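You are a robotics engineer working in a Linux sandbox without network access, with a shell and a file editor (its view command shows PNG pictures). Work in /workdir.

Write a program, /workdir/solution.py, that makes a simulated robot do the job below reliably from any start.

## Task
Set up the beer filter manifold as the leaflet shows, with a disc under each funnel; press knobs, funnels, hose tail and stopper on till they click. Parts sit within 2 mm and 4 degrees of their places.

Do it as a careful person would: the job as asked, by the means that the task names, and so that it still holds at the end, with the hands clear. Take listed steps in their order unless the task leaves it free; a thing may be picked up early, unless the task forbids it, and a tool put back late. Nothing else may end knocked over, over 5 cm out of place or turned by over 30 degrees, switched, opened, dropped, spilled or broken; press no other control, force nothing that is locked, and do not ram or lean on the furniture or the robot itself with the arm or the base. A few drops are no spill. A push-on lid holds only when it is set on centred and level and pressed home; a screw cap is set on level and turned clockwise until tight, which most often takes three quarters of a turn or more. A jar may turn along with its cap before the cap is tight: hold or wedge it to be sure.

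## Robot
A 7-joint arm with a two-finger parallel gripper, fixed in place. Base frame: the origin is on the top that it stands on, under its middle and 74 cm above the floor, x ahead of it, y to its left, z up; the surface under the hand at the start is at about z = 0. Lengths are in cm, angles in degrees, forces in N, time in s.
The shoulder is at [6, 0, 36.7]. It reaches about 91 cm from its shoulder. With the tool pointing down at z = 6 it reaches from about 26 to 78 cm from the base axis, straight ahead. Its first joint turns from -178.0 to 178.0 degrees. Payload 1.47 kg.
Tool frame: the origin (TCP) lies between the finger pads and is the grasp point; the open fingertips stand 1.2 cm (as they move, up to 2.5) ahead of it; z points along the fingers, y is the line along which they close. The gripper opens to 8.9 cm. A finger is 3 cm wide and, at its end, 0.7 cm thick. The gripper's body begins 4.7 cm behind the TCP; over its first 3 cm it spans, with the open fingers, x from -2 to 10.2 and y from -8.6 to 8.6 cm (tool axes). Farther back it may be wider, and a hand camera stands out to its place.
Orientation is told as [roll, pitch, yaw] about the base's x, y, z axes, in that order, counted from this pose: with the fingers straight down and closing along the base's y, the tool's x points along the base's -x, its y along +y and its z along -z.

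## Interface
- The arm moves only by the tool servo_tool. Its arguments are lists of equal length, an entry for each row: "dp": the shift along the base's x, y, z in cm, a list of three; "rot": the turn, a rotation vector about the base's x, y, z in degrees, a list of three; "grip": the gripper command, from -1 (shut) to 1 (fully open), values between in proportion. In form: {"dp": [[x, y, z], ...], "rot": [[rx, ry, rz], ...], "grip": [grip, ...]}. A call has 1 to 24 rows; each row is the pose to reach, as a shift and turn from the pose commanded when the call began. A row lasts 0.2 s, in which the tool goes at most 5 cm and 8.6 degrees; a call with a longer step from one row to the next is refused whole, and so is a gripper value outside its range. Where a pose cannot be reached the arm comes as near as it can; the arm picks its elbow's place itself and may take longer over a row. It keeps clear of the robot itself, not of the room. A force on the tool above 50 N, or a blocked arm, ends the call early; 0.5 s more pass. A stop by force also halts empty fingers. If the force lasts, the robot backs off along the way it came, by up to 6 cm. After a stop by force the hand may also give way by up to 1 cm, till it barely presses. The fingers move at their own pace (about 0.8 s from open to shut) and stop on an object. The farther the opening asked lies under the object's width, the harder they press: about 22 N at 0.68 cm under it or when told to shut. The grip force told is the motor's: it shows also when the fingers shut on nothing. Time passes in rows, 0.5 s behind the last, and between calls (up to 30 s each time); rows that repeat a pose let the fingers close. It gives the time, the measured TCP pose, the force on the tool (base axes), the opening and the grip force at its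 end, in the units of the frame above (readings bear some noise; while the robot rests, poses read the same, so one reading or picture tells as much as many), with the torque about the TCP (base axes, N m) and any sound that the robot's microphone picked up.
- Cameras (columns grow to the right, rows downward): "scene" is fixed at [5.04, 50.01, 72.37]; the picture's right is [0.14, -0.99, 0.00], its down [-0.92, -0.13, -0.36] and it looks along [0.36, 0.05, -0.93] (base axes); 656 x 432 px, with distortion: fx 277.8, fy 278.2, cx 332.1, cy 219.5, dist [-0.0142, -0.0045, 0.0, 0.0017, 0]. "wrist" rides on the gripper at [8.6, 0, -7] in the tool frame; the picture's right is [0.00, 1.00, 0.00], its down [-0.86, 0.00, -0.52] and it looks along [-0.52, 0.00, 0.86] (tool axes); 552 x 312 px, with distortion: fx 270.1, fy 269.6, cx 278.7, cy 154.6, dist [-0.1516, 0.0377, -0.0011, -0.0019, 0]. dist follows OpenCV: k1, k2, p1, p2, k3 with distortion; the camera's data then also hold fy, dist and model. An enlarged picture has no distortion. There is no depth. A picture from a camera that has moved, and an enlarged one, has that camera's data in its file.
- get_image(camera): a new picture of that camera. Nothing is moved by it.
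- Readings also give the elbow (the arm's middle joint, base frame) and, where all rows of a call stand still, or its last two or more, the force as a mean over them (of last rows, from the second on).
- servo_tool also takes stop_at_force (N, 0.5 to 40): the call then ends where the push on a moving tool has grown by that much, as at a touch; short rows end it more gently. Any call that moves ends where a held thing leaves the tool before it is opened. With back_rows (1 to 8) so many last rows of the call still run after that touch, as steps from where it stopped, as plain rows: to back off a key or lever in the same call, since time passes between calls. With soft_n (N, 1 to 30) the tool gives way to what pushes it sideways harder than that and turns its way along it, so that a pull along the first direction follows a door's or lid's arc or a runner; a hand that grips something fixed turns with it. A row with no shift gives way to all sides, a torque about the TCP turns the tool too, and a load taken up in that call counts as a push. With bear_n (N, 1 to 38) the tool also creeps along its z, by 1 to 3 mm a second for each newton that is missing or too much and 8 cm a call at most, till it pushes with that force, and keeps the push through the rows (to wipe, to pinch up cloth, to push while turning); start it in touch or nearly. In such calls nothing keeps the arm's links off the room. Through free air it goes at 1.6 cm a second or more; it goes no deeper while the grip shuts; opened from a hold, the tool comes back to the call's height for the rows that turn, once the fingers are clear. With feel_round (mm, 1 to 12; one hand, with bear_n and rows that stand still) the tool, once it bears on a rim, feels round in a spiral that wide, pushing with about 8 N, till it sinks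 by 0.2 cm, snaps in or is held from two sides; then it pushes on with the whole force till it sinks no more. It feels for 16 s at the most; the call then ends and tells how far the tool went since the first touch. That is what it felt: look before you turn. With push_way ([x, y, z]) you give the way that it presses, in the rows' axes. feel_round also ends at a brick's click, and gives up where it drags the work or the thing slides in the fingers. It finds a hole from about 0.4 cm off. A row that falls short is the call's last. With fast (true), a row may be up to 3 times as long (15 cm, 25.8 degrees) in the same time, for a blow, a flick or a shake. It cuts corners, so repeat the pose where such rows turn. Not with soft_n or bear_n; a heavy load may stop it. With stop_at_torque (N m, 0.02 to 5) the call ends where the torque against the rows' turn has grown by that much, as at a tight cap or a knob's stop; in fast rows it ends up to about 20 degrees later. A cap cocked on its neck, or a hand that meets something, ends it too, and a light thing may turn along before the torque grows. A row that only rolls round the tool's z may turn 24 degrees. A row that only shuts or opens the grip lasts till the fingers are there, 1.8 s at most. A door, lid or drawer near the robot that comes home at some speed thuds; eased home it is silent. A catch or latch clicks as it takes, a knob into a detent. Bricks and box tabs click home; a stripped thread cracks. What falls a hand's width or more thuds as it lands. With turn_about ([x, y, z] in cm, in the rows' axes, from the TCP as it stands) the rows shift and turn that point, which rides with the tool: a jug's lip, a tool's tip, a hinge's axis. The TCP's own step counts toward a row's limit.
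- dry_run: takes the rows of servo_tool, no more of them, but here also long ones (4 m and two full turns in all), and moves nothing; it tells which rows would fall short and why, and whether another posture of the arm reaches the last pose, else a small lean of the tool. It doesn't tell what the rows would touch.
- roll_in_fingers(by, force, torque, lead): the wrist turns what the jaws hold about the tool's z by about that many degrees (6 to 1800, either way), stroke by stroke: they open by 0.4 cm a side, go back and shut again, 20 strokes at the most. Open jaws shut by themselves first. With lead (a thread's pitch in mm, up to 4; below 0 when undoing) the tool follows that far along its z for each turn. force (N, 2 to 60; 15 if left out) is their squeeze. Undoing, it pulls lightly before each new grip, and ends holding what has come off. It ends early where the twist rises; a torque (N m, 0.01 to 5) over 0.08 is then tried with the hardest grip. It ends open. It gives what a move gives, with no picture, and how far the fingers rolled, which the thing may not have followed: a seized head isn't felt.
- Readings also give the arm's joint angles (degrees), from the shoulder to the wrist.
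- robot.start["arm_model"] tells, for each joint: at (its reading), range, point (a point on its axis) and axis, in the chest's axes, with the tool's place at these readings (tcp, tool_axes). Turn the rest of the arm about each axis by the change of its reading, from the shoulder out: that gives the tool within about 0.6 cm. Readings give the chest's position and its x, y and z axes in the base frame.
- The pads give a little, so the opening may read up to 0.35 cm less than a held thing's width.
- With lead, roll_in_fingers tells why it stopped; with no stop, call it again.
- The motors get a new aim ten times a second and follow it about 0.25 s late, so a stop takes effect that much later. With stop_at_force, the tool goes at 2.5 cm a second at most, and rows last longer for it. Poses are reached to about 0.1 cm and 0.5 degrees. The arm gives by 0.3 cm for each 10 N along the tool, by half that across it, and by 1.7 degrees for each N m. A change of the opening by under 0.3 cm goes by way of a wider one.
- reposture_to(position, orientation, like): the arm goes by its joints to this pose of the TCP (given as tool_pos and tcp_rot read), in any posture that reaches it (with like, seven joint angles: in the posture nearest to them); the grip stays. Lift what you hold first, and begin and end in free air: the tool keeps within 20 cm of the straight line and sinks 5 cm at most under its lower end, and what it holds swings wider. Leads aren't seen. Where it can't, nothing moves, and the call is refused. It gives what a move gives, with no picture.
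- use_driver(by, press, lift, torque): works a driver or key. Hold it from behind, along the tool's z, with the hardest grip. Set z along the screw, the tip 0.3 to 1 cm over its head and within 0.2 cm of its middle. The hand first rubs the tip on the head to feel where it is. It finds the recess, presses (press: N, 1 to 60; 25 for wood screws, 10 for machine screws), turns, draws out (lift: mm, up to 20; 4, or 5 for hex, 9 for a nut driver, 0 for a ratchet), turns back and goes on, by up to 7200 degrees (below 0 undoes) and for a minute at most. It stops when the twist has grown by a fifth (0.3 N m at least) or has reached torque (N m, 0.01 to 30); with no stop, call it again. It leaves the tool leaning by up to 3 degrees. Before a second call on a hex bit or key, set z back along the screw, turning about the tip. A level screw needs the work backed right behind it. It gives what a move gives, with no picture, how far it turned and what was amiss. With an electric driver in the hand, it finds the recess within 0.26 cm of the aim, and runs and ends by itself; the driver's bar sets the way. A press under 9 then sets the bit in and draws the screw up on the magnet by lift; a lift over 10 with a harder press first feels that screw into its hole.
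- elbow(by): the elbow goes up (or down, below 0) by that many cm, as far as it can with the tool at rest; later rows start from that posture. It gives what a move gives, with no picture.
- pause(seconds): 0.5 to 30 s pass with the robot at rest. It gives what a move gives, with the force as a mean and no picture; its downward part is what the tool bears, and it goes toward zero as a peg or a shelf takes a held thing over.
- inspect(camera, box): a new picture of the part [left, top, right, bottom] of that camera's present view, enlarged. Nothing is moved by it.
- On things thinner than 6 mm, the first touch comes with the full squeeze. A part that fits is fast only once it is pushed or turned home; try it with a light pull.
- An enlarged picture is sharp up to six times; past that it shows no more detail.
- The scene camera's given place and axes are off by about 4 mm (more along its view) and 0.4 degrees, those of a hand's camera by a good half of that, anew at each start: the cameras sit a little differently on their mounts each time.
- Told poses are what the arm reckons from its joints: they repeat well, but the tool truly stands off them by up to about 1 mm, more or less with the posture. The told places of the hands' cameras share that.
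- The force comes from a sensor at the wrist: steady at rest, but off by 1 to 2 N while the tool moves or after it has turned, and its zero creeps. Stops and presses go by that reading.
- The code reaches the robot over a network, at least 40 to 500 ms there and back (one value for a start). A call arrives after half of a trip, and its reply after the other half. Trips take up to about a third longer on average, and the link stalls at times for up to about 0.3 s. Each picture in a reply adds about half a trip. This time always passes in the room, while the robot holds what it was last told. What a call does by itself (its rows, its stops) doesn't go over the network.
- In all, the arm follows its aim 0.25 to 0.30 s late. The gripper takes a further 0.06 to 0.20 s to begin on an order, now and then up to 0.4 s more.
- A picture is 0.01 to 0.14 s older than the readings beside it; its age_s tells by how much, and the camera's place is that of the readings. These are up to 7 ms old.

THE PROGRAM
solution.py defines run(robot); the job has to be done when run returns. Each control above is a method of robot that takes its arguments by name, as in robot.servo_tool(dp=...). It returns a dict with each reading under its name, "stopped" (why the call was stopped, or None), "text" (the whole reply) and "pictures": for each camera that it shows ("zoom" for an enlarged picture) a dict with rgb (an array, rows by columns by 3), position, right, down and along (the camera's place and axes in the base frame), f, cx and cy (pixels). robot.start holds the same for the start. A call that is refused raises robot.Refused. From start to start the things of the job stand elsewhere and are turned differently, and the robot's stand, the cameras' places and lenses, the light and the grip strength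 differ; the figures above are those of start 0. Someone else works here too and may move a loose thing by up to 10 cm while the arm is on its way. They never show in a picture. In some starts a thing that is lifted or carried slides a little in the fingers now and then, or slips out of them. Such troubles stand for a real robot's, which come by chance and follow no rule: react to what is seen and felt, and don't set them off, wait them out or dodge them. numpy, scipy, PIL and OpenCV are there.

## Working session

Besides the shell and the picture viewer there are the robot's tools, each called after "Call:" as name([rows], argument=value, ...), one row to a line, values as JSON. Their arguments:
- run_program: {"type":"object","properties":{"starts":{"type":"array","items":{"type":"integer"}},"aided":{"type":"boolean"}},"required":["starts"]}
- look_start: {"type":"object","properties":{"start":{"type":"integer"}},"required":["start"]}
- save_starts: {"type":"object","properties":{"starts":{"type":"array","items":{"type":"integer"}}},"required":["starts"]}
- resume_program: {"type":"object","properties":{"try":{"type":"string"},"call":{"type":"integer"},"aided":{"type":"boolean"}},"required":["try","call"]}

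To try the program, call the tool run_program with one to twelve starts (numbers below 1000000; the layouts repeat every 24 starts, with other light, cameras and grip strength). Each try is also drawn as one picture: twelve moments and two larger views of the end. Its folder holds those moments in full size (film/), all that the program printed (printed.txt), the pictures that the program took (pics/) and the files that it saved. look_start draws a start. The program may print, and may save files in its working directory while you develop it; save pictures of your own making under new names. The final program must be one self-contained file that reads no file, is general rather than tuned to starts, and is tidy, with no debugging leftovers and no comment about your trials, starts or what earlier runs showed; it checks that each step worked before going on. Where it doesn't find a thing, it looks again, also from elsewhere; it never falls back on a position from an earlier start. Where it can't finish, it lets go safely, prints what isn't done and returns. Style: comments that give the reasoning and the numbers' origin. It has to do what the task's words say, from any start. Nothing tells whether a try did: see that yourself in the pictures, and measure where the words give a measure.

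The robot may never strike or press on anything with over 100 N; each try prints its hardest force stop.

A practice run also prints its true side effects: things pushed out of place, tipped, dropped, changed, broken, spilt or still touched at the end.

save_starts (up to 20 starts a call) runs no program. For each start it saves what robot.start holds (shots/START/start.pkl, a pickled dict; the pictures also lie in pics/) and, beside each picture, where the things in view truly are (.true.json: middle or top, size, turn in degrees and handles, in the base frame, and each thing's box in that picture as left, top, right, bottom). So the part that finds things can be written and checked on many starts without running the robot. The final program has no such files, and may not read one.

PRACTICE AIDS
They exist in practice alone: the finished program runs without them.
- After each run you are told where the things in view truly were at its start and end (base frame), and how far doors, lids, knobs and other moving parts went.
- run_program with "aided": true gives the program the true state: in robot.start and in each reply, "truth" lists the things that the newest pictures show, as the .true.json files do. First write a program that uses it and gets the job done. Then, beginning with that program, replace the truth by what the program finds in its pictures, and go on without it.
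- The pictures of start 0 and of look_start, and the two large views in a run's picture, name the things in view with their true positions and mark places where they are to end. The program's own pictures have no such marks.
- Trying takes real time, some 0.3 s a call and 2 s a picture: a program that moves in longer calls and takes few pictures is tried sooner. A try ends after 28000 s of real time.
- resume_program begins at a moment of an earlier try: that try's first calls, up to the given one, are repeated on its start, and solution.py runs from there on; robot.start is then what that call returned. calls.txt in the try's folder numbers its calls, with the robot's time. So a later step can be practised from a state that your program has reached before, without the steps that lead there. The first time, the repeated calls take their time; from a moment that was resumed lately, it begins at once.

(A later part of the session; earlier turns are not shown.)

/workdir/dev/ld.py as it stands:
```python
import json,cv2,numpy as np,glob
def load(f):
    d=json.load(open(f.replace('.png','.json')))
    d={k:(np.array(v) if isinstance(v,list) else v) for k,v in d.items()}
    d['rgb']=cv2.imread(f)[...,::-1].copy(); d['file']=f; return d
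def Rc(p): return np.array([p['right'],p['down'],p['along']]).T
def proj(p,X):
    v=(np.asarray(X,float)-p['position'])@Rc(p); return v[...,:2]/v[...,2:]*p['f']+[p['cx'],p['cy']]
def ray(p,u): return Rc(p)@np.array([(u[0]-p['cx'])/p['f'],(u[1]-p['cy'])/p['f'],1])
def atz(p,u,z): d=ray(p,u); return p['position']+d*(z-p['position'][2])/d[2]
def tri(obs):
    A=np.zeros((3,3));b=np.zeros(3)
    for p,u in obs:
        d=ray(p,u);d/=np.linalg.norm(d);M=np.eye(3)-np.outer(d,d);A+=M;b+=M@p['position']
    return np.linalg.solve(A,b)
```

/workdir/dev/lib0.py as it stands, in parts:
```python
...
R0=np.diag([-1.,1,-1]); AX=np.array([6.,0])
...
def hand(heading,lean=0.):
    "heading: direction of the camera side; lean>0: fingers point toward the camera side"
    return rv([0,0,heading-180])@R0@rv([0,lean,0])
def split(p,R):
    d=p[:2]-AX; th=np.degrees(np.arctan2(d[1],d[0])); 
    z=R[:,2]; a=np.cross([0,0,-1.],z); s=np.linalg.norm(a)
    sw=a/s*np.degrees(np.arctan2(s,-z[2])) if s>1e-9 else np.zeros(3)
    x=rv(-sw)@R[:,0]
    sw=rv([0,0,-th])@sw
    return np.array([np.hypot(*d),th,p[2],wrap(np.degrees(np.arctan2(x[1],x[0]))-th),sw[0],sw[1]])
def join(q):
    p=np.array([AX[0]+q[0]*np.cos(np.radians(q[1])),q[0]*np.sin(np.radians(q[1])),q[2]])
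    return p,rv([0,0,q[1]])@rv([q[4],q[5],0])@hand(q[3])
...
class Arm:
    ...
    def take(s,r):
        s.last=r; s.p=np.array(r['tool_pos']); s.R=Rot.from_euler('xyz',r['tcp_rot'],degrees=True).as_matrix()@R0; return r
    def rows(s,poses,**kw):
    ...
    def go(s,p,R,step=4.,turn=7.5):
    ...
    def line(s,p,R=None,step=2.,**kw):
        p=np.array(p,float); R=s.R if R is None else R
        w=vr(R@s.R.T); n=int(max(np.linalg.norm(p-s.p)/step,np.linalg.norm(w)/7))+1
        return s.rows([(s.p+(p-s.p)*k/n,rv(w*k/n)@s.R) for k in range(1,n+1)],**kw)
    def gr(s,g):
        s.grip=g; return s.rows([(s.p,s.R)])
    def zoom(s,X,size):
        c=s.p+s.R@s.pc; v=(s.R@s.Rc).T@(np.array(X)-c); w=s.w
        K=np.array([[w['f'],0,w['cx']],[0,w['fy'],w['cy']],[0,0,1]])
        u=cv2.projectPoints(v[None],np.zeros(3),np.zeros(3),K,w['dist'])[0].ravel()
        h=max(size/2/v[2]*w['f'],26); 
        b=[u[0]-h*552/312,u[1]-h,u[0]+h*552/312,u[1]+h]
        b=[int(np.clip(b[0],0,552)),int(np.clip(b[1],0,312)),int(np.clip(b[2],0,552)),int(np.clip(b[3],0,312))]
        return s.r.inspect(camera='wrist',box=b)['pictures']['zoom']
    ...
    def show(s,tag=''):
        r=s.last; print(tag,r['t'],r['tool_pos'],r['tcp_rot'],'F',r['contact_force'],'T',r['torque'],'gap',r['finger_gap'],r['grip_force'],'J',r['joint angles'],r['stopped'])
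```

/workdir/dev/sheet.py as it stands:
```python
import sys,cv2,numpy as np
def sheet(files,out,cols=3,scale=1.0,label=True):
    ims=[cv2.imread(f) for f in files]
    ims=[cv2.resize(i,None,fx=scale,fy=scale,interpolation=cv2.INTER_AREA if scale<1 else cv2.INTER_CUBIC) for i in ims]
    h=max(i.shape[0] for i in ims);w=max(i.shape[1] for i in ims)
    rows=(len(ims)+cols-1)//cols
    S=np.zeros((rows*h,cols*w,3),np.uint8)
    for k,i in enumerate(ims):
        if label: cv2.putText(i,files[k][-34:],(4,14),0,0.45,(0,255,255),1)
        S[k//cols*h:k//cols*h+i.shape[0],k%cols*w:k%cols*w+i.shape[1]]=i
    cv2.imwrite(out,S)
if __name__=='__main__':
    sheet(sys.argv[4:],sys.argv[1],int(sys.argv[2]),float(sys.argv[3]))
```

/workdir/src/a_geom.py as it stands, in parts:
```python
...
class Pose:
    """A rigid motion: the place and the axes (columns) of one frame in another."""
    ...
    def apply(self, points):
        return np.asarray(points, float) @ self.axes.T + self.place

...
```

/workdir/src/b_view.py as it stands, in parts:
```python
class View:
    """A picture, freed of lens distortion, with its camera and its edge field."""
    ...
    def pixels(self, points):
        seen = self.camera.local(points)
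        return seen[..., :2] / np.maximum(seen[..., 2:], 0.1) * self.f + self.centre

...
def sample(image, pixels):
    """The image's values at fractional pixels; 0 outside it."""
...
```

```bash
cd /workdir; grep -n -B1 -A1 'passed its' runs/007_start0/log.txt | cut -c1-250; cat > dev/e3.py <<'E'
_log=open("log.txt","w")
def print(*a): _log.write(" ".join(map(str,a))+"\n"); _log.flush()
def run(robot):
    A=Arm(robot)
    A.line([A.p[0],A.p[1],42],step=4); A.show('up')
    th=np.degrees(np.arctan2(A.p[1],A.p[0]-6))
    def pose(th,r=42,z=45):
        return np.array([6+r*np.cos(np.radians(th)),r*np.sin(np.radians(th)),z]),hand(th+90,15)
    p,R=pose(th)
    e=Rot.from_matrix(R@R0).as_euler('xyz',degrees=True)
    r=A.take(robot.reposture_to(position=p.tolist(),orientation=e.tolist(),like=[th,-10,0,120,0,70,-90])); A.show('rep')
    for th in (-105,-75,-45,-15,15,45,75,105):
        p,R=pose(th); A.go(p,R); A.show(th)
        robot.get_image(camera='wrist')
        robot.inspect(camera='wrist',box=[20,0,290,170])
        robot.inspect(camera='wrist',box=[262,0,532,170])
        if th in(-15,15,45): robot.get_image(camera='scene')
E
cat dev/lib0.py dev/e3.py > solution.py
```

```text
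29-tip -0.8 45.7 [18.02, 32.08, 2.53] [0.0, -0.1, -179.9] F [0.0, 0.0, 0.7] T [0.0, 0.0, 0.0] gap 1.08 0.0 J [53.1, 26.2, 8.2, 149.6, -38.1, 5.7, 98.3] stopped in row 5: the force on the tool changed by as much as was asked; the commanded pose now li
30:STOP stopped in row 4: the force on the tool passed its limit at 50 N (the readings are from after the stop); the commanded pose is now the measured one
31:tip -1.0 49.9 [18.02, 32.1, 2.49] [0.0, -0.1, -180.0] F [0.3, -0.4, -0.2] T [0.08, 0.06, -0.01] gap 0.19 1.3 J [53.7, 26.2, 7.7, 149.7, -38.0, 5.4, 98.5] stopped in row 4: the force on the tool passed its limit at 50 N (the readings are from after
32-tail grip 63.9 [38.33, 10.94, 3.85] [-0.1, -0.1, -90.4] F [0.2, 0.0, 0.0] T [0.02, 0.02, 0.01] gap 2.09 22.0 J [23.7, 21.9, -2.8, 152.8, 9.6, 5.5, -78.0] None
```

Call:
run_program(starts=[3,5], aided=true)

```text
start 3: the program ran to its end; ended at 36 s after 37 calls; force stops 0; side effects: none; picture: runs/008_start3/film.png
truly, at the start (base frame, cm): filter manifold middle [31.3, -17.0, 4.1], turned -90.0 degrees; filter head middle [23.1, -41.5, 1.9], turned -104.0 degrees; sintered disc middle [33.4, -41.1, 2.1], turned -90.0 degrees; funnel lid middle [39.5, 12.8, 1.4], turned -14.0 degrees; filter head middle [27.2, -69.5, 2.7], turned -145.0 degrees; sintered disc middle [33.4, -49.1, 2.1], turned -90.0 degrees; funnel lid middle [37.7, 26.7, 1.4], turned -104.0 degrees; filter head middle [18.5, -68.3, 2.7], turned -99.0 degrees; sintered disc middle [33.4, -57.1, 2.1], turned -90.0 degrees; funnel lid middle [48.9, 20.5, 1.4], turned 81.0 degrees; filter funnel middle [42.6, -11.1, 3.4], turned 98.0 degrees; valve knob middle [43.4, 5.1, 1.0], turned -13.0 degrees; filter funnel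 middle [50.0, 30.9, 3.4], turned -92.0 degrees; valve knob middle [20.7, -9.8, 1.0], turned 130.0 degrees; filter funnel middle [26.8, 15.6, 3.4], turned 121.0 degrees; valve knob middle [21.1, -2.5, 1.0], turned 134.0 degrees
truly, at the end (base frame, cm): filter manifold middle [31.3, -17.0, 4.1], turned -90.0 degrees; filter head middle [23.1, -41.5, 1.9], turned -104.0 degrees; sintered disc middle [33.4, -41.1, 2.1], turned -90.0 degrees; funnel lid middle [39.5, 12.8, 1.4], turned -14.0 degrees; filter head middle [27.2, -69.5, 2.7], turned -145.0 degrees; sintered disc middle [33.4, -49.1, 2.1], turned -90.0 degrees; funnel lid middle [37.7, 26.7, 1.4], turned -104.0 degrees; filter head middle [18.5, -68.3, 2.7], turned -99.0 degrees; sintered disc middle [33.4, -57.1, 2.1], turned -90.0 degrees; funnel lid middle [48.9, 20.5, 1.4], turned 81.0 degrees; filter funnel middle [42.6, -11.1, 3.4], turned 98.0 degrees; valve knob middle [43.4, 5.1, 1.0], turned -13.0 degrees; filter funnel middle [50.0, 30.9, 3.4], turned -92.0 degrees; valve knob middle [20.7, -9.8, 1.0], turned 130.0 degrees; filter funnel middle [26.8, 15.6, 3.4], turned 121.0 degrees; valve knob middle [21.1, -2.5, 1.0], turned 134.0 degrees

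start 5: the program ran to its end; ended at 27 s after 37 calls; force stops 0; side effects: none; picture: runs/008_start5/film.png
truly, at the start (base frame, cm): filter manifold middle [32.7, 2.7, 4.1], turned -87.0 degrees; filter head middle [55.0, -28.6, 2.7], turned -159.0 degrees; sintered disc middle [33.7, -23.0, 2.1], turned -90.0 degrees; funnel lid middle [13.7, 39.3, 1.4], turned 99.0 degrees; filter head middle [13.3, -34.8, 2.7], turned -142.0 degrees; sintered disc middle [33.7, -31.0, 2.1], turned -90.0 degrees; funnel lid middle [46.2, 18.4, 1.4], turned 139.0 degrees; filter head middle [16.0, -51.6, 2.7], turned 83.0 degrees; sintered disc middle [33.7, -39.0, 2.1], turned -90.0 degrees; funnel lid middle [42.0, 29.1, 1.4], turned -108.0 degrees; filter funnel middle [29.2, 39.6, 3.4], turned -126.0 degrees; valve knob middle [35.2, 53.8, 1.0], turned 87.0 degrees; filter funnel middle [10.4, 28.9, 3.4], turned -135.0 degrees; valve knob middle [34.2, 31.4, 1.0], turned 171.0 degrees; filter funnel middle [50.7, 45.3, 3.4], turned 29.0 degrees; valve knob middle [40.1, 44.1, 1.0], turned 14.0 degrees
truly, at the end (base frame, cm): filter manifold middle [32.7, 2.7, 4.1], turned -87.0 degrees; filter head middle [55.0, -28.6, 2.7], turned -159.0 degrees; sintered disc middle [33.7, -23.0, 2.1], turned -90.0 degrees; funnel lid middle [13.7, 39.3, 1.4], turned 99.0 degrees; filter head middle [13.3, -34.8, 2.7], turned -142.0 degrees; sintered disc middle [33.7, -31.0, 2.1], turned -90.0 degrees; funnel lid middle [46.2, 18.4, 1.4], turned 139.0 degrees; filter head middle [16.0, -51.6, 2.7], turned 83.0 degrees; sintered disc middle [33.7, -39.0, 2.1], turned -90.0 degrees; funnel lid middle [42.0, 29.1, 1.4], turned -108.0 degrees; filter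 funnel middle [29.2, 39.6, 3.4], turned -126.0 degrees; valve knob middle [35.2, 53.8, 1.0], turned 87.0 degrees; filter funnel middle [10.4, 28.9, 3.4], turned -135.0 degrees; valve knob middle [34.2, 31.4, 1.0], turned 171.0 degrees; filter funnel middle [50.7, 45.3, 3.4], turned 29.0 degrees; valve knob middle [40.1, 44.1, 1.0], turned 14.0 degrees
```

```bash
cd /workdir; for d in $(ls -d runs/*|tail -2); do cat $d/log.txt | sed 's/F \[.*J/J/'; done; python3 dev/sheet.py dev/s.png 4 .9 $(ls runs/008*/pics/*wrist.png | tail -8) $(ls runs/009*/pics/*wrist.png | tail -8)
```

```text
up 1.5 [0.82, -42.4, 41.96] [0.0, 0.0, 0.0] J [-97.3, -10.2, 0.3, 112.7, 0.1, 77.5, 83.0] None
rep 6.1 [0.94, -41.74, 45.04] [-0.1, 14.8, 173.0] J [-90.2, -10.6, -13.4, 108.6, 12.3, 83.6, -97.9] None
-105 7.7 [-4.88, -40.54, 44.94] [0.0, 15.2, 165.1] J [-93.1, -11.0, -18.2, 108.9, 11.8, 83.3, -97.6] None
-75 11.1 [16.87, -40.51, 45.05] [0.2, 15.1, -164.9] J [-79.8, -10.6, -3.3, 108.9, 14.5, 83.9, -99.9] None
-45 14.7 [35.73, -29.67, 44.99] [-0.1, 14.6, -135.3] J [-68.0, -10.7, 13.3, 108.5, 16.9, 84.8, -101.7] None
-15 18.4 [46.48, -10.93, 45.04] [0.0, 15.1, -105.1] J [-56.0, -12.1, 28.6, 108.4, 20.5, 86.0, -105.1] None
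15 22.4 [46.56, 10.88, 44.96] [0.2, 15.2, -74.8] J [-41.7, -14.5, 41.6, 108.1, 24.3, 87.4, -108.5] None
45 26.4 [35.71, 29.64, 44.96] [-0.3, 14.9, -45.3] J [-28.3, -19.5, 54.0, 107.3, 29.4, 90.7, -112.7] None
75 30.5 [16.87, 40.63, 44.99] [0.0, 15.0, -14.6] J [-11.0, -27.0, 60.8, 106.3, 36.4, 95.2, -119.2] None
105 34.5 [-4.85, 40.51, 45.02] [0.3, 15.0, 14.8] J [30.4, -20.9, 54.4, 107.6, 30.7, 90.9, -113.8] None
up 1.4 [44.94, 11.13, 41.99] [0.1, -0.1, 0.0] J [87.8, -31.6, -55.9, 115.5, -25.9, 84.0, -140.9] None
rep 3.6 [46.39, 11.55, 44.97] [-0.2, 14.9, -74.3] J [19.0, -10.5, -10.1, 108.7, 13.0, 83.8, -98.3] None
-105 9.0 [-4.87, -40.55, 45.0] [0.4, 15.0, 165.1] J [-40.1, -25.9, -58.7, 109.4, -7.2, 82.1, -80.8] None
-75 11.4 [16.87, -40.58, 45.04] [-0.1, 14.9, -164.8] J [-22.2, -18.5, -51.7, 108.9, 0.5, 82.2, -87.7] None
-45 13.8 [35.72, -29.67, 44.95] [-0.1, 14.9, -135.0] J [-7.9, -14.0, -39.6, 109.0, 6.1, 82.4, -92.5] None
-15 16.2 [46.52, -10.87, 45.07] [-0.1, 15.2, -105.3] J [5.4, -11.8, -25.6, 109.0, 10.1, 83.1, -95.6] None
15 18.8 [46.59, 10.84, 44.97] [0.4, 15.0, -74.7] J [18.8, -10.9, -10.8, 109.1, 12.9, 83.2, -98.8] None
45 21.5 [35.62, 29.69, 44.99] [-0.3, 15.0, -45.1] J [32.2, -10.3, 4.1, 108.5, 15.6, 84.6, -100.7] None
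75 24.1 [16.86, 40.59, 44.97] [-0.2, 15.0, -15.2] J [45.5, -10.9, 18.8, 108.4, 18.2, 85.3, -103.0] None
105 26.7 [-4.83, 40.52, 45.06] [0.1, 15.2, 15.3] J [58.9, -12.7, 32.9, 108.2, 21.7, 86.5, -106.5] Nonels: cannot access 'runs/009*/pics/*wrist.png': No such file or directory
```

View /workdir/dev/s.png

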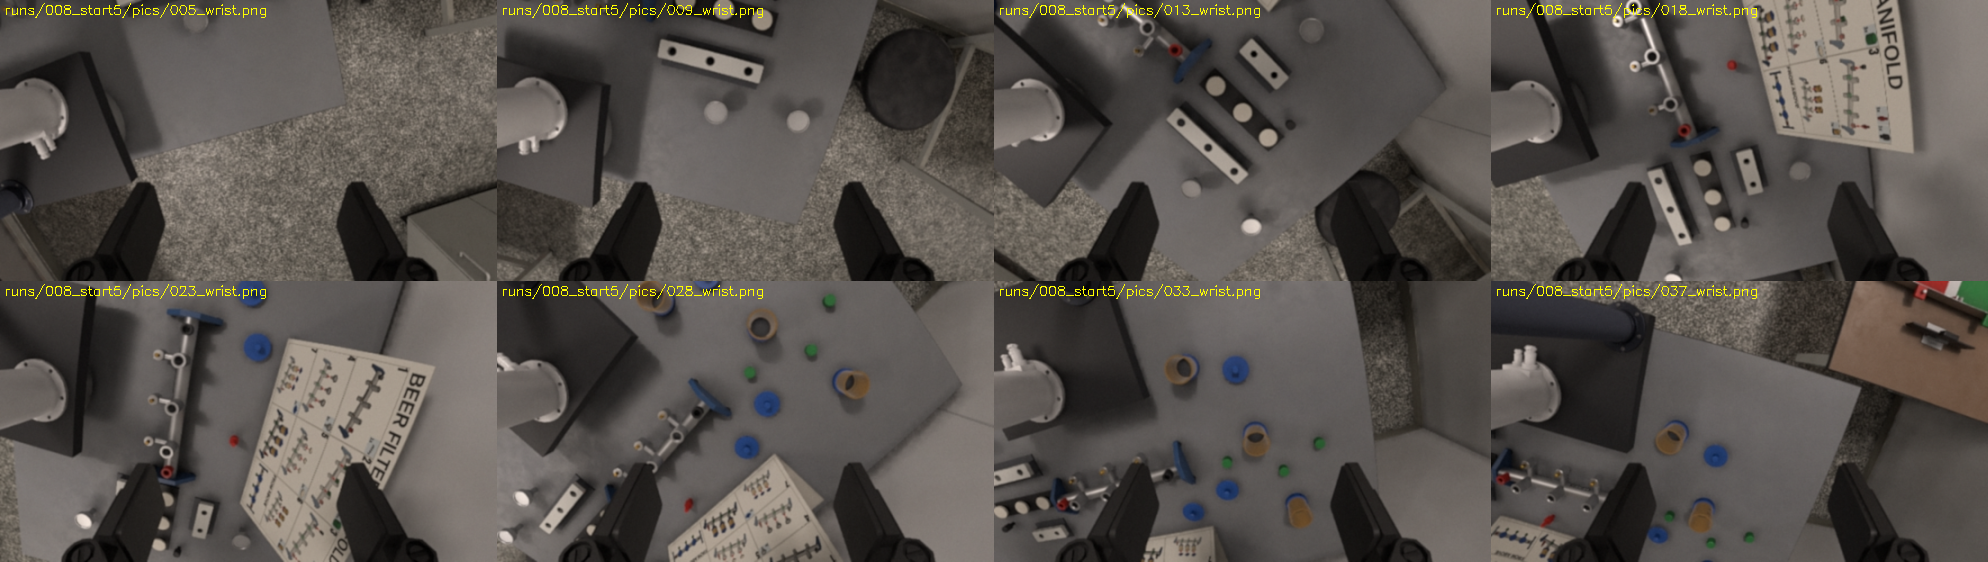

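```bash
cd /workdir; cat > dev/mosaic.py <<'E'
import sys,glob; sys.path.insert(0,'/workdir/dev')
from ld import load
for f in ('a_geom','b_view'): exec(open(f'/workdir/src/{f}.py').read())
def mosaic(files,z,x0=-25,x1=85,y0=-85,y1=85,s=6):
    X,Y=np.meshgrid(np.arange(x1,x0,-1/s),np.arange(y1,y0,-1/s),indexing='ij'); P=np.dstack([X,Y,X*0+z])
    out=np.zeros(P.shape,np.float32); best=np.full(X.shape,1e9)
    for f in files:
        v=View(load(f)); u=v.pixels(P); ok=sample(v.valid,u)>200
        if 'wrist' in f: ok&=u[...,1]<225
        d=np.linalg.norm((P-v.camera.place)[...,:2],axis=2); m=ok&(d<best); best[m]=d[m]; out[m]=sample(v.rgb,u)[m]
    im=np.clip(out[...,::-1]*1.3,0,255).astype(np.uint8).copy()
    for x in range(x0//10*10,x1,10):
        for y in range(y0//10*10,y1,10): cv2.circle(im,(int((y1-y)*s),int((x1-x)*s)),1,(0,255,255) if x*y else (0,0,255),-1)
    return im
if __name__=='__main__':
    ims=[np.hstack([mosaic(sorted(glob.glob(d+'/pics/*wrist.png'))[1:],z) for z in (0,10)]) for d in sys.argv[1:]]
    cv2.imwrite('/workdir/dev/s.png',np.vstack(ims))
E
python3 dev/mosaic.py runs/008_start3 runs/008_start5
```

```text
(no output)
```

View /workdir/dev/s.png

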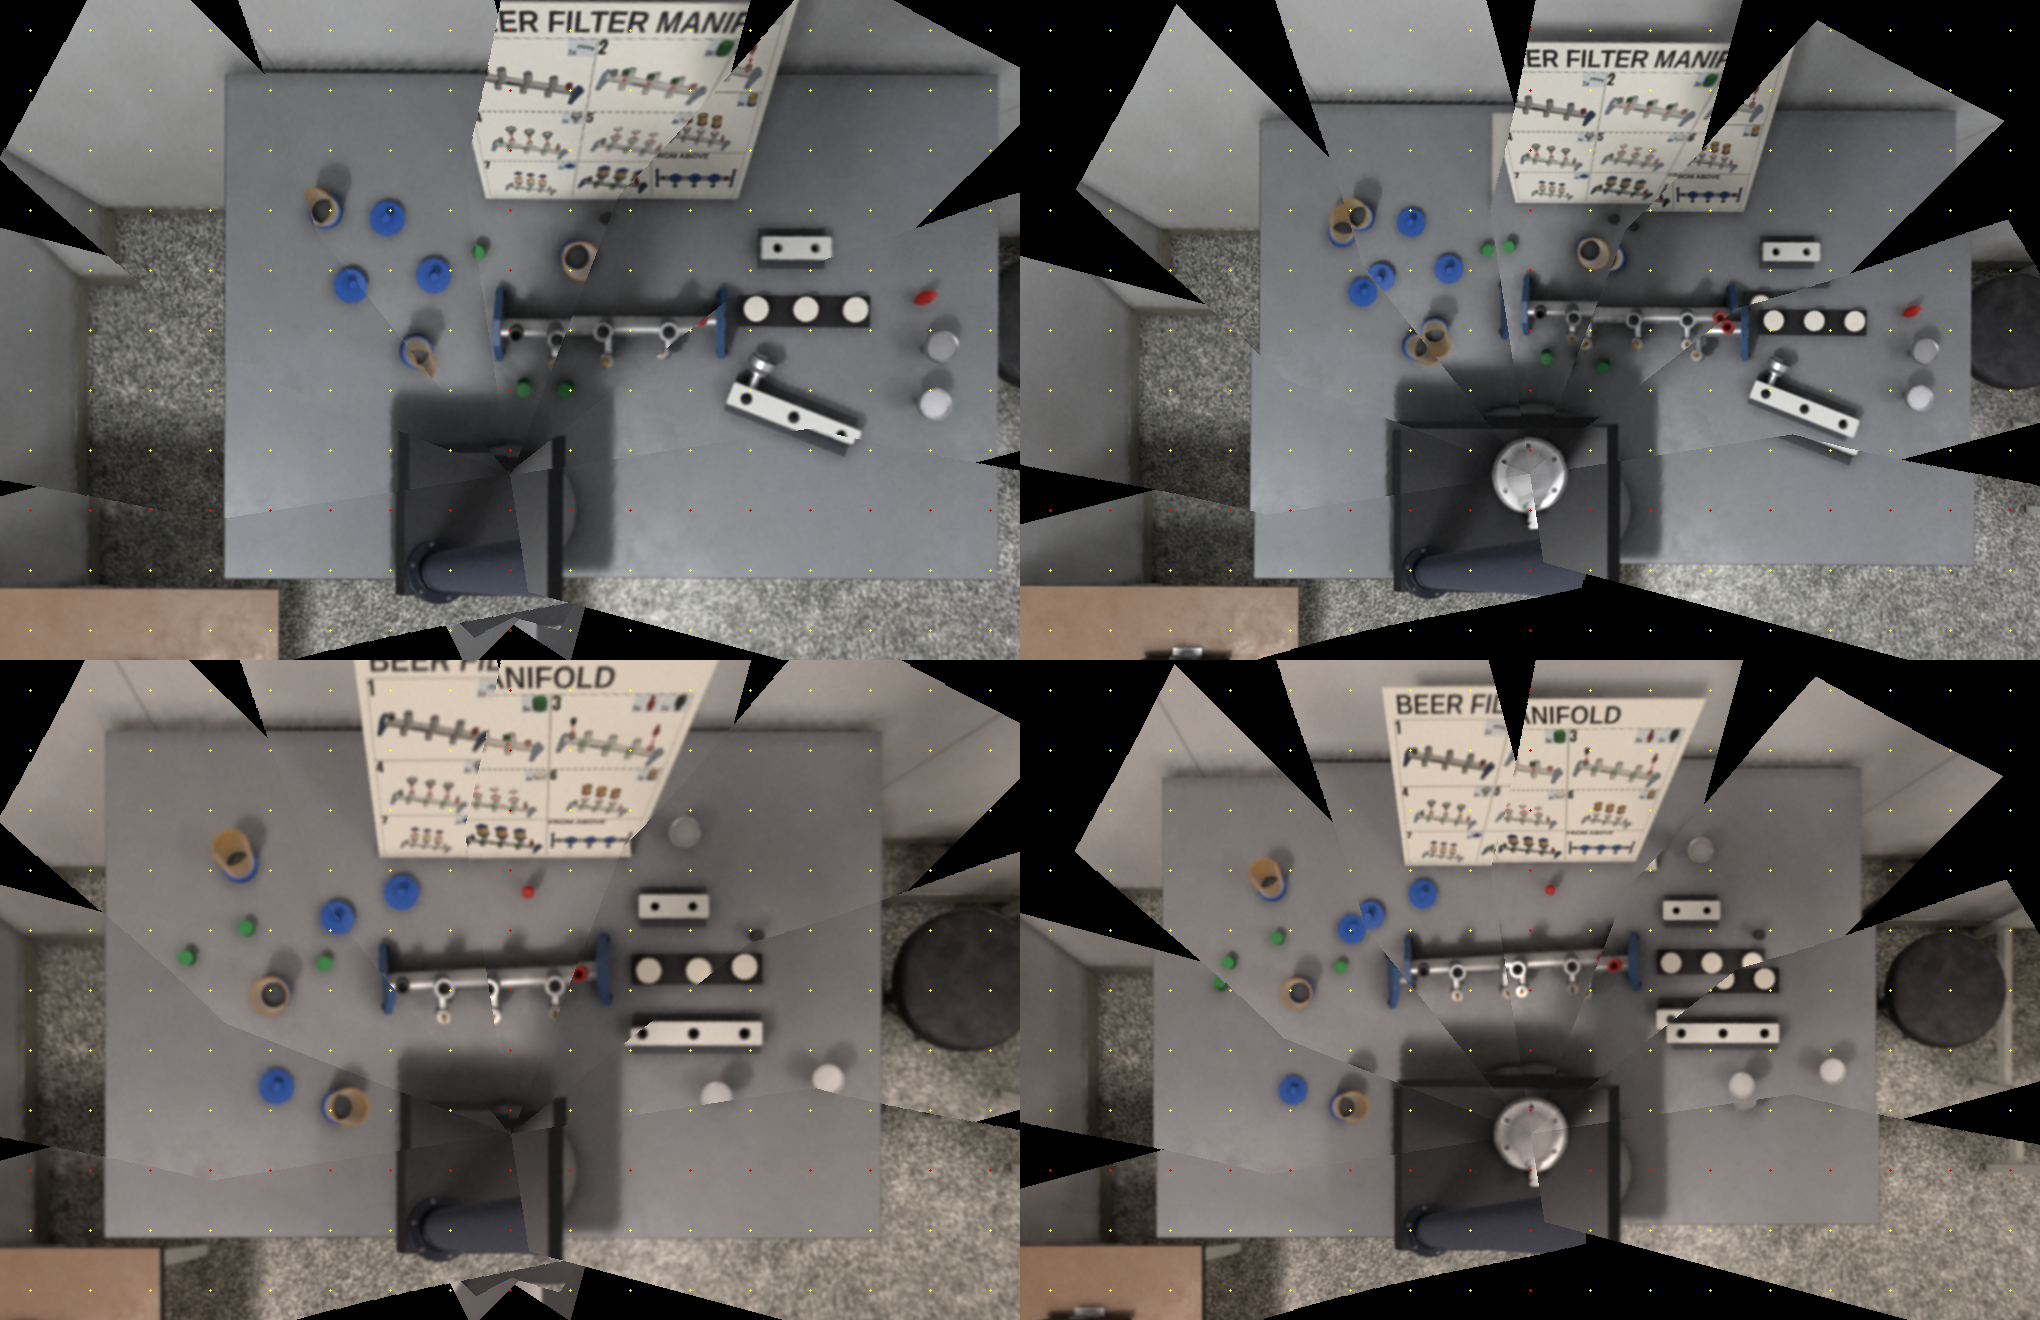

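```bash
cd /workdir; cat > dev/e4.py <<'E'
_log=open("log.txt","w")
def print(*a): _log.write(" ".join(map(str,a))+"\n"); _log.flush()
def run(robot):
    A=Arm(robot); sc=robot.start['pictures']['scene']
    def extra(r): return [l for l in r['text'].split('\n') if not l.startswith(('t:','tool_pos','tcp_rot','contact_f','torque','finger','grip_f','joint','elbow','chest'))]
    def rep(p,R,like):
        e=Rot.from_matrix(R@R0).as_euler('xyz',degrees=True)
        A.take(robot.reposture_to(position=list(map(float,p)),orientation=e.tolist(),like=like)); A.show('rep')
    A.line([A.p[0],A.p[1],42],step=4)
    p=np.array([20,58,36.]); v=p-sc['position']; v/=np.linalg.norm(v)
    z=np.array([.3,1,0]); z=z-v*(z@v); z/=np.linalg.norm(z)
    for k,x in enumerate((-v,np.cross(z,v))):
        R=np.array([x,np.cross(z,x),z]).T
        rep(p,R,[70,0,0,130,0,130,0])
        for g in (1,0,-.6):
            A.gr(g); print('POSE',k,g,A.p.tolist(),A.R.tolist()); robot.inspect(camera='scene',box=[180,130,480,330])
            if k==1: break
        robot.get_image(camera='scene')
    A.gr(1)
    rep([30,35,35],hand(0),[55,0,0,130,0,60,50])
    def G(w): return w/8.88*2-1
    def fine(p,R):
        A.line(p,R); A.line(p,R)
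    def job(name,src,hp,zg,w,dst,zf,hd,depth,lim):
        A.grip=G(min(8.88,w+2.5)); R=hand(hp)
        A.line([A.p[0],A.p[1],26],step=4); A.go([*src,26],R); A.line([*src,zg+4],R,step=4); A.show('before'); A.take(robot.elbow(by=30)); A.show('elbow'); print(extra(A.last)); fine([*src,zg+4],R); A.line([*src,zg],R)
        A.gr(-1); A.show(name+' grip'); A.line([*src,26],step=3); R=hand(hd); A.go([*dst,26],R)
        z=zf+zg+depth+.4
        A.line([*dst,z+2],R,step=3); A.show('before'); A.take(robot.elbow(by=30)); A.show('elbow'); fine([*dst,z+2],R); fine([*dst,z],R); A.show('over')
        r=A.line([*dst,zf+zg-.6],R,step=.15,stop_at_force=lim,soft_n=2); A.show('in'); print(extra(r))
        r=A.take(robot.servo_tool(dp=[[0,0,0]]*6,rot=[[0,0,0]]*6,grip=[-1]*6,bear_n=12)); A.show('bear'); print(extra(r))
        r=A.take(robot.servo_tool(dp=[[0,0,.1*k] for k in range(1,9)],rot=[[0,0,0]]*8,grip=[-1]*8,stop_at_force=16)); A.show('pull'); print(extra(r))
        r=A.take(robot.servo_tool(dp=[[0,0,.1]],rot=[[0,0,0]],grip=[-1])); A.show('pull'); print(extra(r))
        r=A.take(robot.servo_tool(dp=[[0,0,0]]*6,rot=[[0,0,0]]*6,grip=[-1]*6,bear_n=8)); A.show('bear'); print(extra(r))
        r=A.gr(G(w+1.5));print(extra(r)); A.line(A.p+[0,0,6])
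    job('stopper',(42.058,23.039),100,3.9,2.1,(28.325,5.351),5.0,90,1.4,8)
    job('tail',(38.361,10.926),0+90,3.9,2.1,(28.222,36.306),5.0,0,1.4,8)
    job('knob',(33.088,64.936),-60,2.9,2.4,(33.476,20.844),4.8,0,1.1,8)
E
cat dev/lib0.py dev/e4.py > solution.py
```

```text
(no output)
```

Call:
run_program(starts=[0], aided=true)

```text
start 0: the program ran to its end; ended at 125 s after 84 calls; force stops 0; side effects: none; picture: runs/009_start0/film.png
truly, at the start (base frame, cm): filter manifold middle [28.4, 20.9, 4.1], turned 90.0 degrees; filter head middle [17.4, 17.7, 2.7], turned 69.0 degrees; sintered disc middle [26.0, -3.2, 2.1], turned -89.0 degrees; funnel lid middle [43.5, 52.7, 1.4], turned 167.0 degrees; filter head middle [36.3, -22.3, 2.7], turned 13.0 degrees; sintered disc middle [26.1, -11.2, 2.1], turned -89.0 degrees; funnel lid middle [1.0, 69.1, 1.4], turned 148.0 degrees; filter head middle [49.6, -14.6, 2.7], turned -108.0 degrees; sintered disc middle [26.2, -19.2, 2.1], turned -89.0 degrees; funnel lid middle [18.9, 50.4, 1.4], turned -82.0 degrees; filter funnel middle [6.9, 45.0, 3.4], turned -99.0 degrees; valve knob middle [44.7, 62.9, 1.0], turned 53.0 degrees; filter funnel middle [10.0, 56.3, 3.4], turned 95.0 degrees; valve knob middle [29.8, 72.3, 1.0], turned -39.0 degrees; filter funnel middle [19.8, 65.2, 3.4], turned 17.0 degrees; valve knob middle [33.0, 65.1, 1.0], turned 159.0 degrees
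truly, at the end (base frame, cm): filter manifold middle [28.4, 20.9, 4.1], turned 90.0 degrees; filter head middle [17.4, 17.7, 2.7], turned 69.0 degrees; sintered disc middle [26.0, -3.2, 2.1], turned -89.0 degrees; funnel lid middle [43.5, 52.7, 1.4], turned 167.0 degrees; filter head middle [36.3, -22.3, 2.7], turned 13.0 degrees; sintered disc middle [26.1, -11.2, 2.1], turned -89.0 degrees; funnel lid middle [1.0, 69.1, 1.4], turned 148.0 degrees; sintered disc middle [26.2, -19.2, 2.1], turned -89.0 degrees; funnel lid middle [18.9, 50.4, 1.4], turned -82.0 degrees; filter funnel middle [6.9, 45.0, 3.4], turned -99.0 degrees; valve knob middle [44.7, 62.9, 1.0], turned 53.0 degrees; filter funnel middle [10.0, 56.3, 3.4], turned 95.0 degrees; valve knob middle [29.8, 72.3, 1.0], turned -39.0 degrees; filter funnel middle [19.8, 65.2, 3.4], turned 17.0 degrees; valve knob middle [33.4, 20.9, 5.8], turned -142.0 degrees; hose tail middle [28.1, 36.4, 7.6], turned -128.0 degrees
```

```bash
cd /workdir; d=$(ls -d runs/*|tail -1); grep -v '^POSE\|^STOP' $d/log.txt | sed 's/T \[[^]]*\]//; s/; the commanded pose now lies on the row.s line, as far along as the tool got//g' | cut -c1-330; python3 - $d <<'E'
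import sys,glob,ast; sys.path.insert(0,'/workdir/dev')
from ld import load
for f in ('a_geom','b_view'): exec(open(f'/workdir/src/{f}.py').read())
d=sys.argv[1]
L=[l for l in open(d+'/log.txt') if l.startswith('POSE')]; Z=sorted(glob.glob(d+'/pics/*zoom.png')); ims=[]
for l,f in zip(L,Z):
    k=int(l.split()[1]); a=l[l.index('['):]; p,R=ast.literal_eval(a.replace('] [','], [',1)); T=Pose(p,R); v=View(load(f)); s=18
    Zz,U=np.meshgrid(np.arange(-34,4,1/s),np.arange(-12,12,1/s)); P=np.dstack([U*k,U*(1-k),Zz])
    im=np.clip((sample(v.rgb,v.pixels(T.apply(P)))[...,::-1]/255)**.6*255,0,255).astype(np.uint8).copy()
    for z in range(-34,4,2):
        for u in range(-12,12,2): cv2.circle(im,((z+34)*s,(u+12)*s),1,(0,255,255) if z%10 and u else (0,0,255),-1)
    ims.append(im)
cv2.imwrite('dev/s.png',np.vstack([np.hstack(ims[:2]),np.hstack(ims[2:])]))
E
```

```text
rep 7.2 [20.02, 58.01, 35.9] [131.9, 65.1, 28.0] F [0.2, 0.7, -0.3]  gap 8.88 0.0 J [4.9, 38.2, 67.9, 139.2, 160.8, 74.0, 134.3] None
rep 14.2 [20.02, 57.97, 36.05] [107.5, -18.4, -16.7] F [0.0, 0.0, 0.0]  gap 1.75 0.1 J [8.6, 33.2, 64.4, 139.5, 162.7, 75.9, 48.5] None
rep 21.3 [30.02, 35.01, 34.99] [-0.1, -0.2, 179.9] F [0.3, -0.1, -0.1]  gap 8.88 0.0 J [52.5, -9.3, 2.7, 123.2, 0.7, 66.1, 55.0] None
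before 27.9 [42.02, 23.05, 7.9] [0.1, -0.1, -79.7] F [-0.1, 0.2, -0.1]  gap 4.61 0.0 J [43.1, 22.3, -9.2, 137.2, 9.3, 20.9, -74.5] None
elbow 28.9 [42.0, 23.04, 7.91] [0.2, -0.1, -79.7] F [0.3, 0.2, -0.1]  gap 4.61 0.1 J [43.1, 22.3, -9.2, 137.4, 9.4, 20.7, -74.5] None
['out of reach, approached as far as the arm can: row 1']
stopper grip 33.1 [42.09, 23.09, 3.88] [0.1, -0.1, -80.2] F [0.3, -0.1, 0.0]  gap 2.09 21.7 J [40.7, 29.6, -6.4, 135.5, 11.4, 15.3, -75.6] None
before 39.1 [28.36, 5.31, 12.71] [0.0, 0.2, -89.9] F [0.6, 0.1, -0.2]  gap 2.04 22.0 J [28.9, -20.5, -22.5, 176.7, -19.1, 23.5, -64.8] None
elbow 40.1 [28.37, 5.32, 12.73] [0.0, 0.2, -89.9] F [0.6, -0.1, -0.2]  gap 2.04 21.5 J [28.8, -20.5, -22.4, 176.7, -19.1, 23.5, -64.8] None
over 43.6 [28.38, 5.36, 10.72] [0.1, 0.2, -89.9] F [0.3, -0.2, -0.4]  gap 2.04 21.7 J [30.2, -12.6, -23.5, 176.6, -18.2, 15.7, -65.3] None
in 45.1 [28.38, 5.37, 10.37] [0.1, -0.3, -89.9] F [-0.4, -0.1, 1.9]  gap 2.04 22.2 J [30.0, -11.1, -22.8, 176.5, -18.8, 14.5, -64.2] stopped in row 5: the force on the tool changed by as much as was asked
["stopped in row 5: the force on the tool changed by as much as was asked"]
bear 47.0 [28.3, 5.34, 9.22] [-0.1, -0.3, -89.8] F [-6.9, -1.6, 13.0]  gap 2.04 21.9 J [31.9, -6.4, -23.9, 176.2, -16.4, 10.2, -65.9] None
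['mean force: [-2.6, -0.76, 5.87]', 'heard: snap']
pull 49.3 [28.33, 5.34, 9.69] [-0.1, -0.4, -89.8] F [-2.8, -0.5, -0.9]  gap 2.04 22.2 J [31.0, -8.3, -23.4, 176.2, -17.5, 12.1, -65.1] None
['heard: pop']
pull 50.2 [28.35, 5.34, 9.8] [0.0, -0.4, -89.8] F [-1.4, -0.6, -0.8]  gap 2.04 22.2 J [30.7, -8.7, -23.2, 176.4, -18.0, 12.3, -64.8] None
[]
bear 52.0 [28.32, 5.32, 9.2] [-0.1, -0.3, -89.8] F [-6.2, -1.6, 9.6]  gap 2.04 21.9 J [31.7, -6.4, -23.7, 176.2, -16.7, 10.1, -65.6] None
['mean force: [-4.28, -1.21, 5.9]', 'heard: snap']
['mean force: [-0.04, -0.36, -0.22]']
before 59.4 [38.38, 10.87, 7.9] [-0.2, 0.0, -89.9] F [0.2, -0.3, -0.4]  gap 4.56 0.0 J [35.8, 12.8, -14.4, 154.4, 13.5, 13.8, -81.5] None
elbow 60.3 [38.37, 10.88, 7.92] [0.0, 0.0, -89.8] F [0.2, -0.5, -0.5]  gap 4.56 0.1 J [35.9, 12.7, -14.4, 154.6, 13.5, 13.5, -81.5] None
['out of reach, approached as far as the arm can: row 1']
tail grip 64.6 [38.33, 10.9, 3.83] [0.0, 0.0, -90.4] F [0.4, 0.2, -0.1]  gap 2.09 22.1 J [28.6, 22.2, -5.3, 152.4, 20.6, 5.8, -86.6] None
before 71.8 [28.33, 36.25, 12.65] [0.3, -0.1, 179.8] F [0.3, -0.3, -0.4]  gap 2.09 21.6 J [47.9, 14.0, 10.0, 138.0, -5.2, 28.6, 62.5] None
elbow 72.8 [28.28, 36.32, 12.75] [0.3, -0.1, 179.8] F [0.0, -0.3, -0.6]  gap 2.09 21.9 J [48.0, 13.9, 10.1, 137.9, -5.2, 28.7, 62.5] None
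over 76.3 [28.3, 36.36, 10.71] [-0.1, -0.3, -179.9] F [0.6, -0.1, -0.4]  gap 2.09 21.7 J [48.0, 17.3, 9.7, 138.0, -6.1, 25.1, 62.7] None
in 78.6 [28.18, 36.38, 10.05] [-0.1, -0.3, -179.9] F [-1.0, -0.2, 0.5]  gap 2.09 21.9 J [48.3, 18.4, 9.4, 138.0, -6.6, 24.1, 63.1] stopped in row 9: the force on the tool changed by as much as was asked
["stopped in row 9: the force on the tool changed by as much as was asked"]
bear 80.4 [28.12, 36.4, 9.37] [-0.1, -0.4, -179.8] F [-3.2, 0.1, 0.3]  gap 2.09 21.8 J [48.4, 19.5, 9.3, 137.9, -6.8, 23.1, 63.2] None
['mean force: [-3.63, -2.37, 7.75]']
pull 82.7 [28.22, 36.4, 10.24] [-0.1, -0.2, -179.9] F [0.3, -0.1, -0.4]  gap 2.09 21.9 J [48.2, 18.1, 9.5, 138.0, -6.5, 24.3, 63.1] None
[]
pull 83.6 [28.22, 36.38, 10.35] [-0.1, -0.2, -179.9] F [0.3, 0.0, -0.4]  gap 2.09 21.8 J [48.2, 17.9, 9.6, 138.0, -6.4, 24.5, 63.0] None
[]
bear 85.4 [28.12, 36.41, 9.6] [-0.1, -0.3, -179.8] F [-1.7, 0.2, 0.4]  gap 2.09 21.5 J [48.4, 19.2, 9.3, 137.9, -6.8, 23.4, 63.3] None
['mean force: [-1.69, -1.46, 5.03]']
['mean force: [-0.5, 0.04, 0.12]']
before 93.9 [33.11, 64.96, 7.01] [0.0, 0.1, 120.1] F [-0.1, -0.1, -1.0]  gap 4.87 0.0 J [64.9, 69.4, 5.1, 50.6, -5.5, 60.2, 129.4] None
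elbow 94.9 [33.13, 64.96, 7.03] [0.0, 0.0, 120.0] F [0.3, 0.0, -0.6]  gap 4.87 0.0 J [64.9, 69.4, 5.1, 50.7, -5.5, 60.1, 129.4] None
['out of reach, approached as far as the arm can: row 1']
knob grip 99.8 [33.02, 64.89, 2.81] [0.0, 0.0, 120.0] F [0.1, 0.2, 0.1]  gap 2.35 22.2 J [65.3, 74.8, 4.7, 47.9, -5.5, 57.5, 129.4] None
before 107.4 [33.57, 20.88, 11.17] [0.0, 0.0, -179.8] F [-0.1, -0.1, -0.1]  gap 2.35 21.6 J [35.4, 5.4, 1.6, 154.6, -0.5, 20.1, 37.3] None
elbow 108.4 [33.55, 20.87, 11.16] [0.0, 0.0, -179.8] F [0.0, -0.6, -0.2]  gap 2.35 21.9 J [35.5, 5.4, 1.6, 154.6, -0.5, 20.0, 37.3] None
over 111.9 [33.42, 20.76, 9.18] [0.0, 0.1, 179.7] F [-0.2, -0.2, -0.4]  gap 2.35 22.3 J [35.5, 9.5, 1.4, 154.7, -1.0, 15.7, 38.2] None
in 115.0 [33.55, 20.92, 7.63] [-0.1, 0.1, -179.8] F [0.9, 0.8, -0.2]  gap 2.35 22.7 J [35.5, 13.3, 1.4, 154.1, -1.3, 12.5, 38.0] stopped in row 13: the force on the tool changed by as much as was asked
["stopped in row 13: the force on the tool changed by as much as was asked"]
bear 116.9 [33.59, 20.96, 7.6] [0.0, 0.1, -179.7] F [-2.8, -1.9, 11.4]  gap 2.35 21.7 J [35.7, 13.5, 1.2, 153.9, -1.6, 12.5, 38.2] None
['mean force: [-2.82, -1.97, 12.11]', 'heard: snap']
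pull 119.1 [33.55, 20.94, 8.02] [-0.1, 0.1, -179.8] F [-0.4, -0.2, -0.3]  gap 2.35 22.1 J [35.4, 12.4, 1.5, 154.1, -1.2, 13.3, 37.9] None
['heard: pop']
pull 120.0 [33.54, 20.9, 8.15] [-0.1, 0.1, -179.8] F [-0.9, -0.6, 0.1]  gap 2.35 22.5 J [35.4, 12.1, 1.5, 154.2, -1.2, 13.5, 37.9] None
[]
bear 121.9 [33.6, 20.97, 7.57] [-0.1, 0.2, -179.8] F [-1.8, -2.6, 8.3]  gap 2.35 22.2 J [35.6, 13.5, 1.3, 153.9, -1.5, 12.3, 38.1] None
['mean force: [-1.48, -1.87, 6.14]', 'heard: snap']
['mean force: [-0.67, -0.5, 0.02]']
```

View /workdir/dev/s.png

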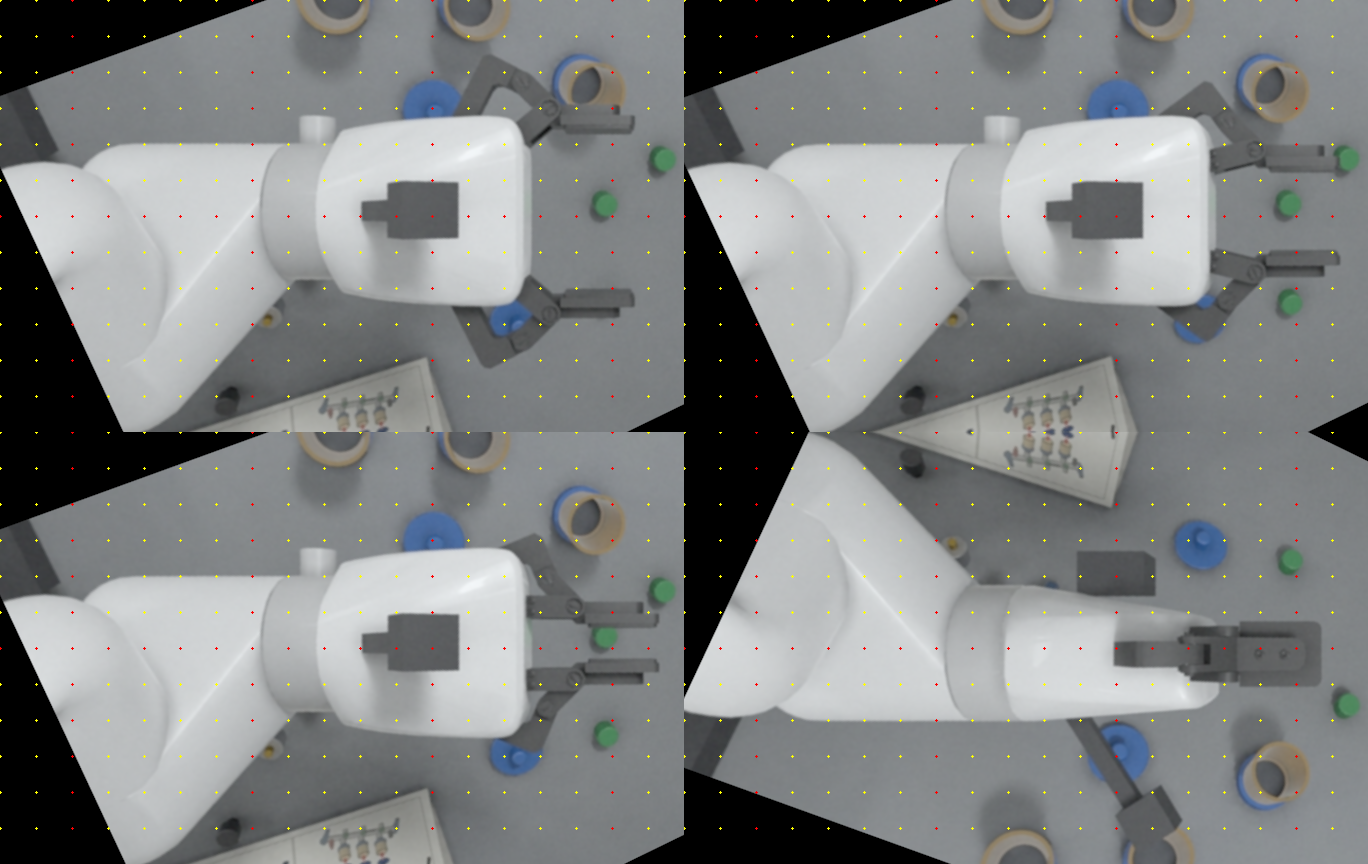

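```bash
cd /workdir; python3 dev/sheet.py dev/s.png 3 1.2 runs/008_start3/pics/{010,011,014,015}_zoom.png runs/008_start5/pics/{014,015}_zoom.png; ls runs/008_start3/pics/*.png | head -20 | tr '\n' ' '
```

```text
runs/008_start3/pics/000_scene.png runs/008_start3/pics/000_wrist.png runs/008_start3/pics/005_wrist.png runs/008_start3/pics/006_zoom.png runs/008_start3/pics/007_zoom.png runs/008_start3/pics/010_wrist.png runs/008_start3/pics/011_zoom.png runs/008_start3/pics/012_zoom.png runs/008_start3/pics/014_wrist.png runs/008_start3/pics/015_zoom.png runs/008_start3/pics/016_zoom.png runs/008_start3/pics/019_wrist.png runs/008_start3/pics/020_zoom.png runs/008_start3/pics/021_zoom.png runs/008_start3/pics/022_scene.png runs/008_start3/pics/024_wrist.png runs/008_start3/pics/025_zoom.png runs/008_start3/pics/026_zoom.png runs/008_start3/pics/027_scene.png runs/008_start3/pics/029_wrist.png [ WARN:0@0.009] global loadsave.cpp:275 findDecoder imread_('runs/008_start3/pics/010_zoom.png'): can't open/read file: check file path/integrity
[ WARN:0@0.015] global loadsave.cpp:275 findDecoder imread_('runs/008_start3/pics/014_zoom.png'): can't open/read file: check file path/integrity
[ WARN:0@0.027] global loadsave.cpp:275 findDecoder imread_('runs/008_start5/pics/015_zoom.png'): can't open/read file: check file path/integrity
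Traceback (most recent call last):
  File "/workdir/dev/sheet.py", line 13, in <module>
    sheet(sys.argv[4:],sys.argv[1],int(sys.argv[2]),float(sys.argv[3]))
    ~~~~~^^^^^^^^^^^^^^^^^^^^^^^^^^^^^^^^^^^^^^^^^^^^^^^^^^^^^^^^^^^^^^
  File "/workdir/dev/sheet.py", line 4, in sheet
    ims=[cv2.resize(i,None,fx=scale,fy=scale,interpolation=cv2.INTER_AREA if scale<1 else cv2.INTER_CUBIC) for i in ims]
         ~~~~~~~~~~^^^^^^^^^^^^^^^^^^^^^^^^^^^^^^^^^^^^^^^^^^^^^^^^^^^^^^^^^^^^^^^^^^^^^^^^^^^^^^^^^^^^^^^
cv2.error: OpenCV(4.12.0) /io/opencv/modules/imgproc/src/resize.cpp:4208: error: (-215:Assertion failed) !ssize.empty() in function 'resize'
```

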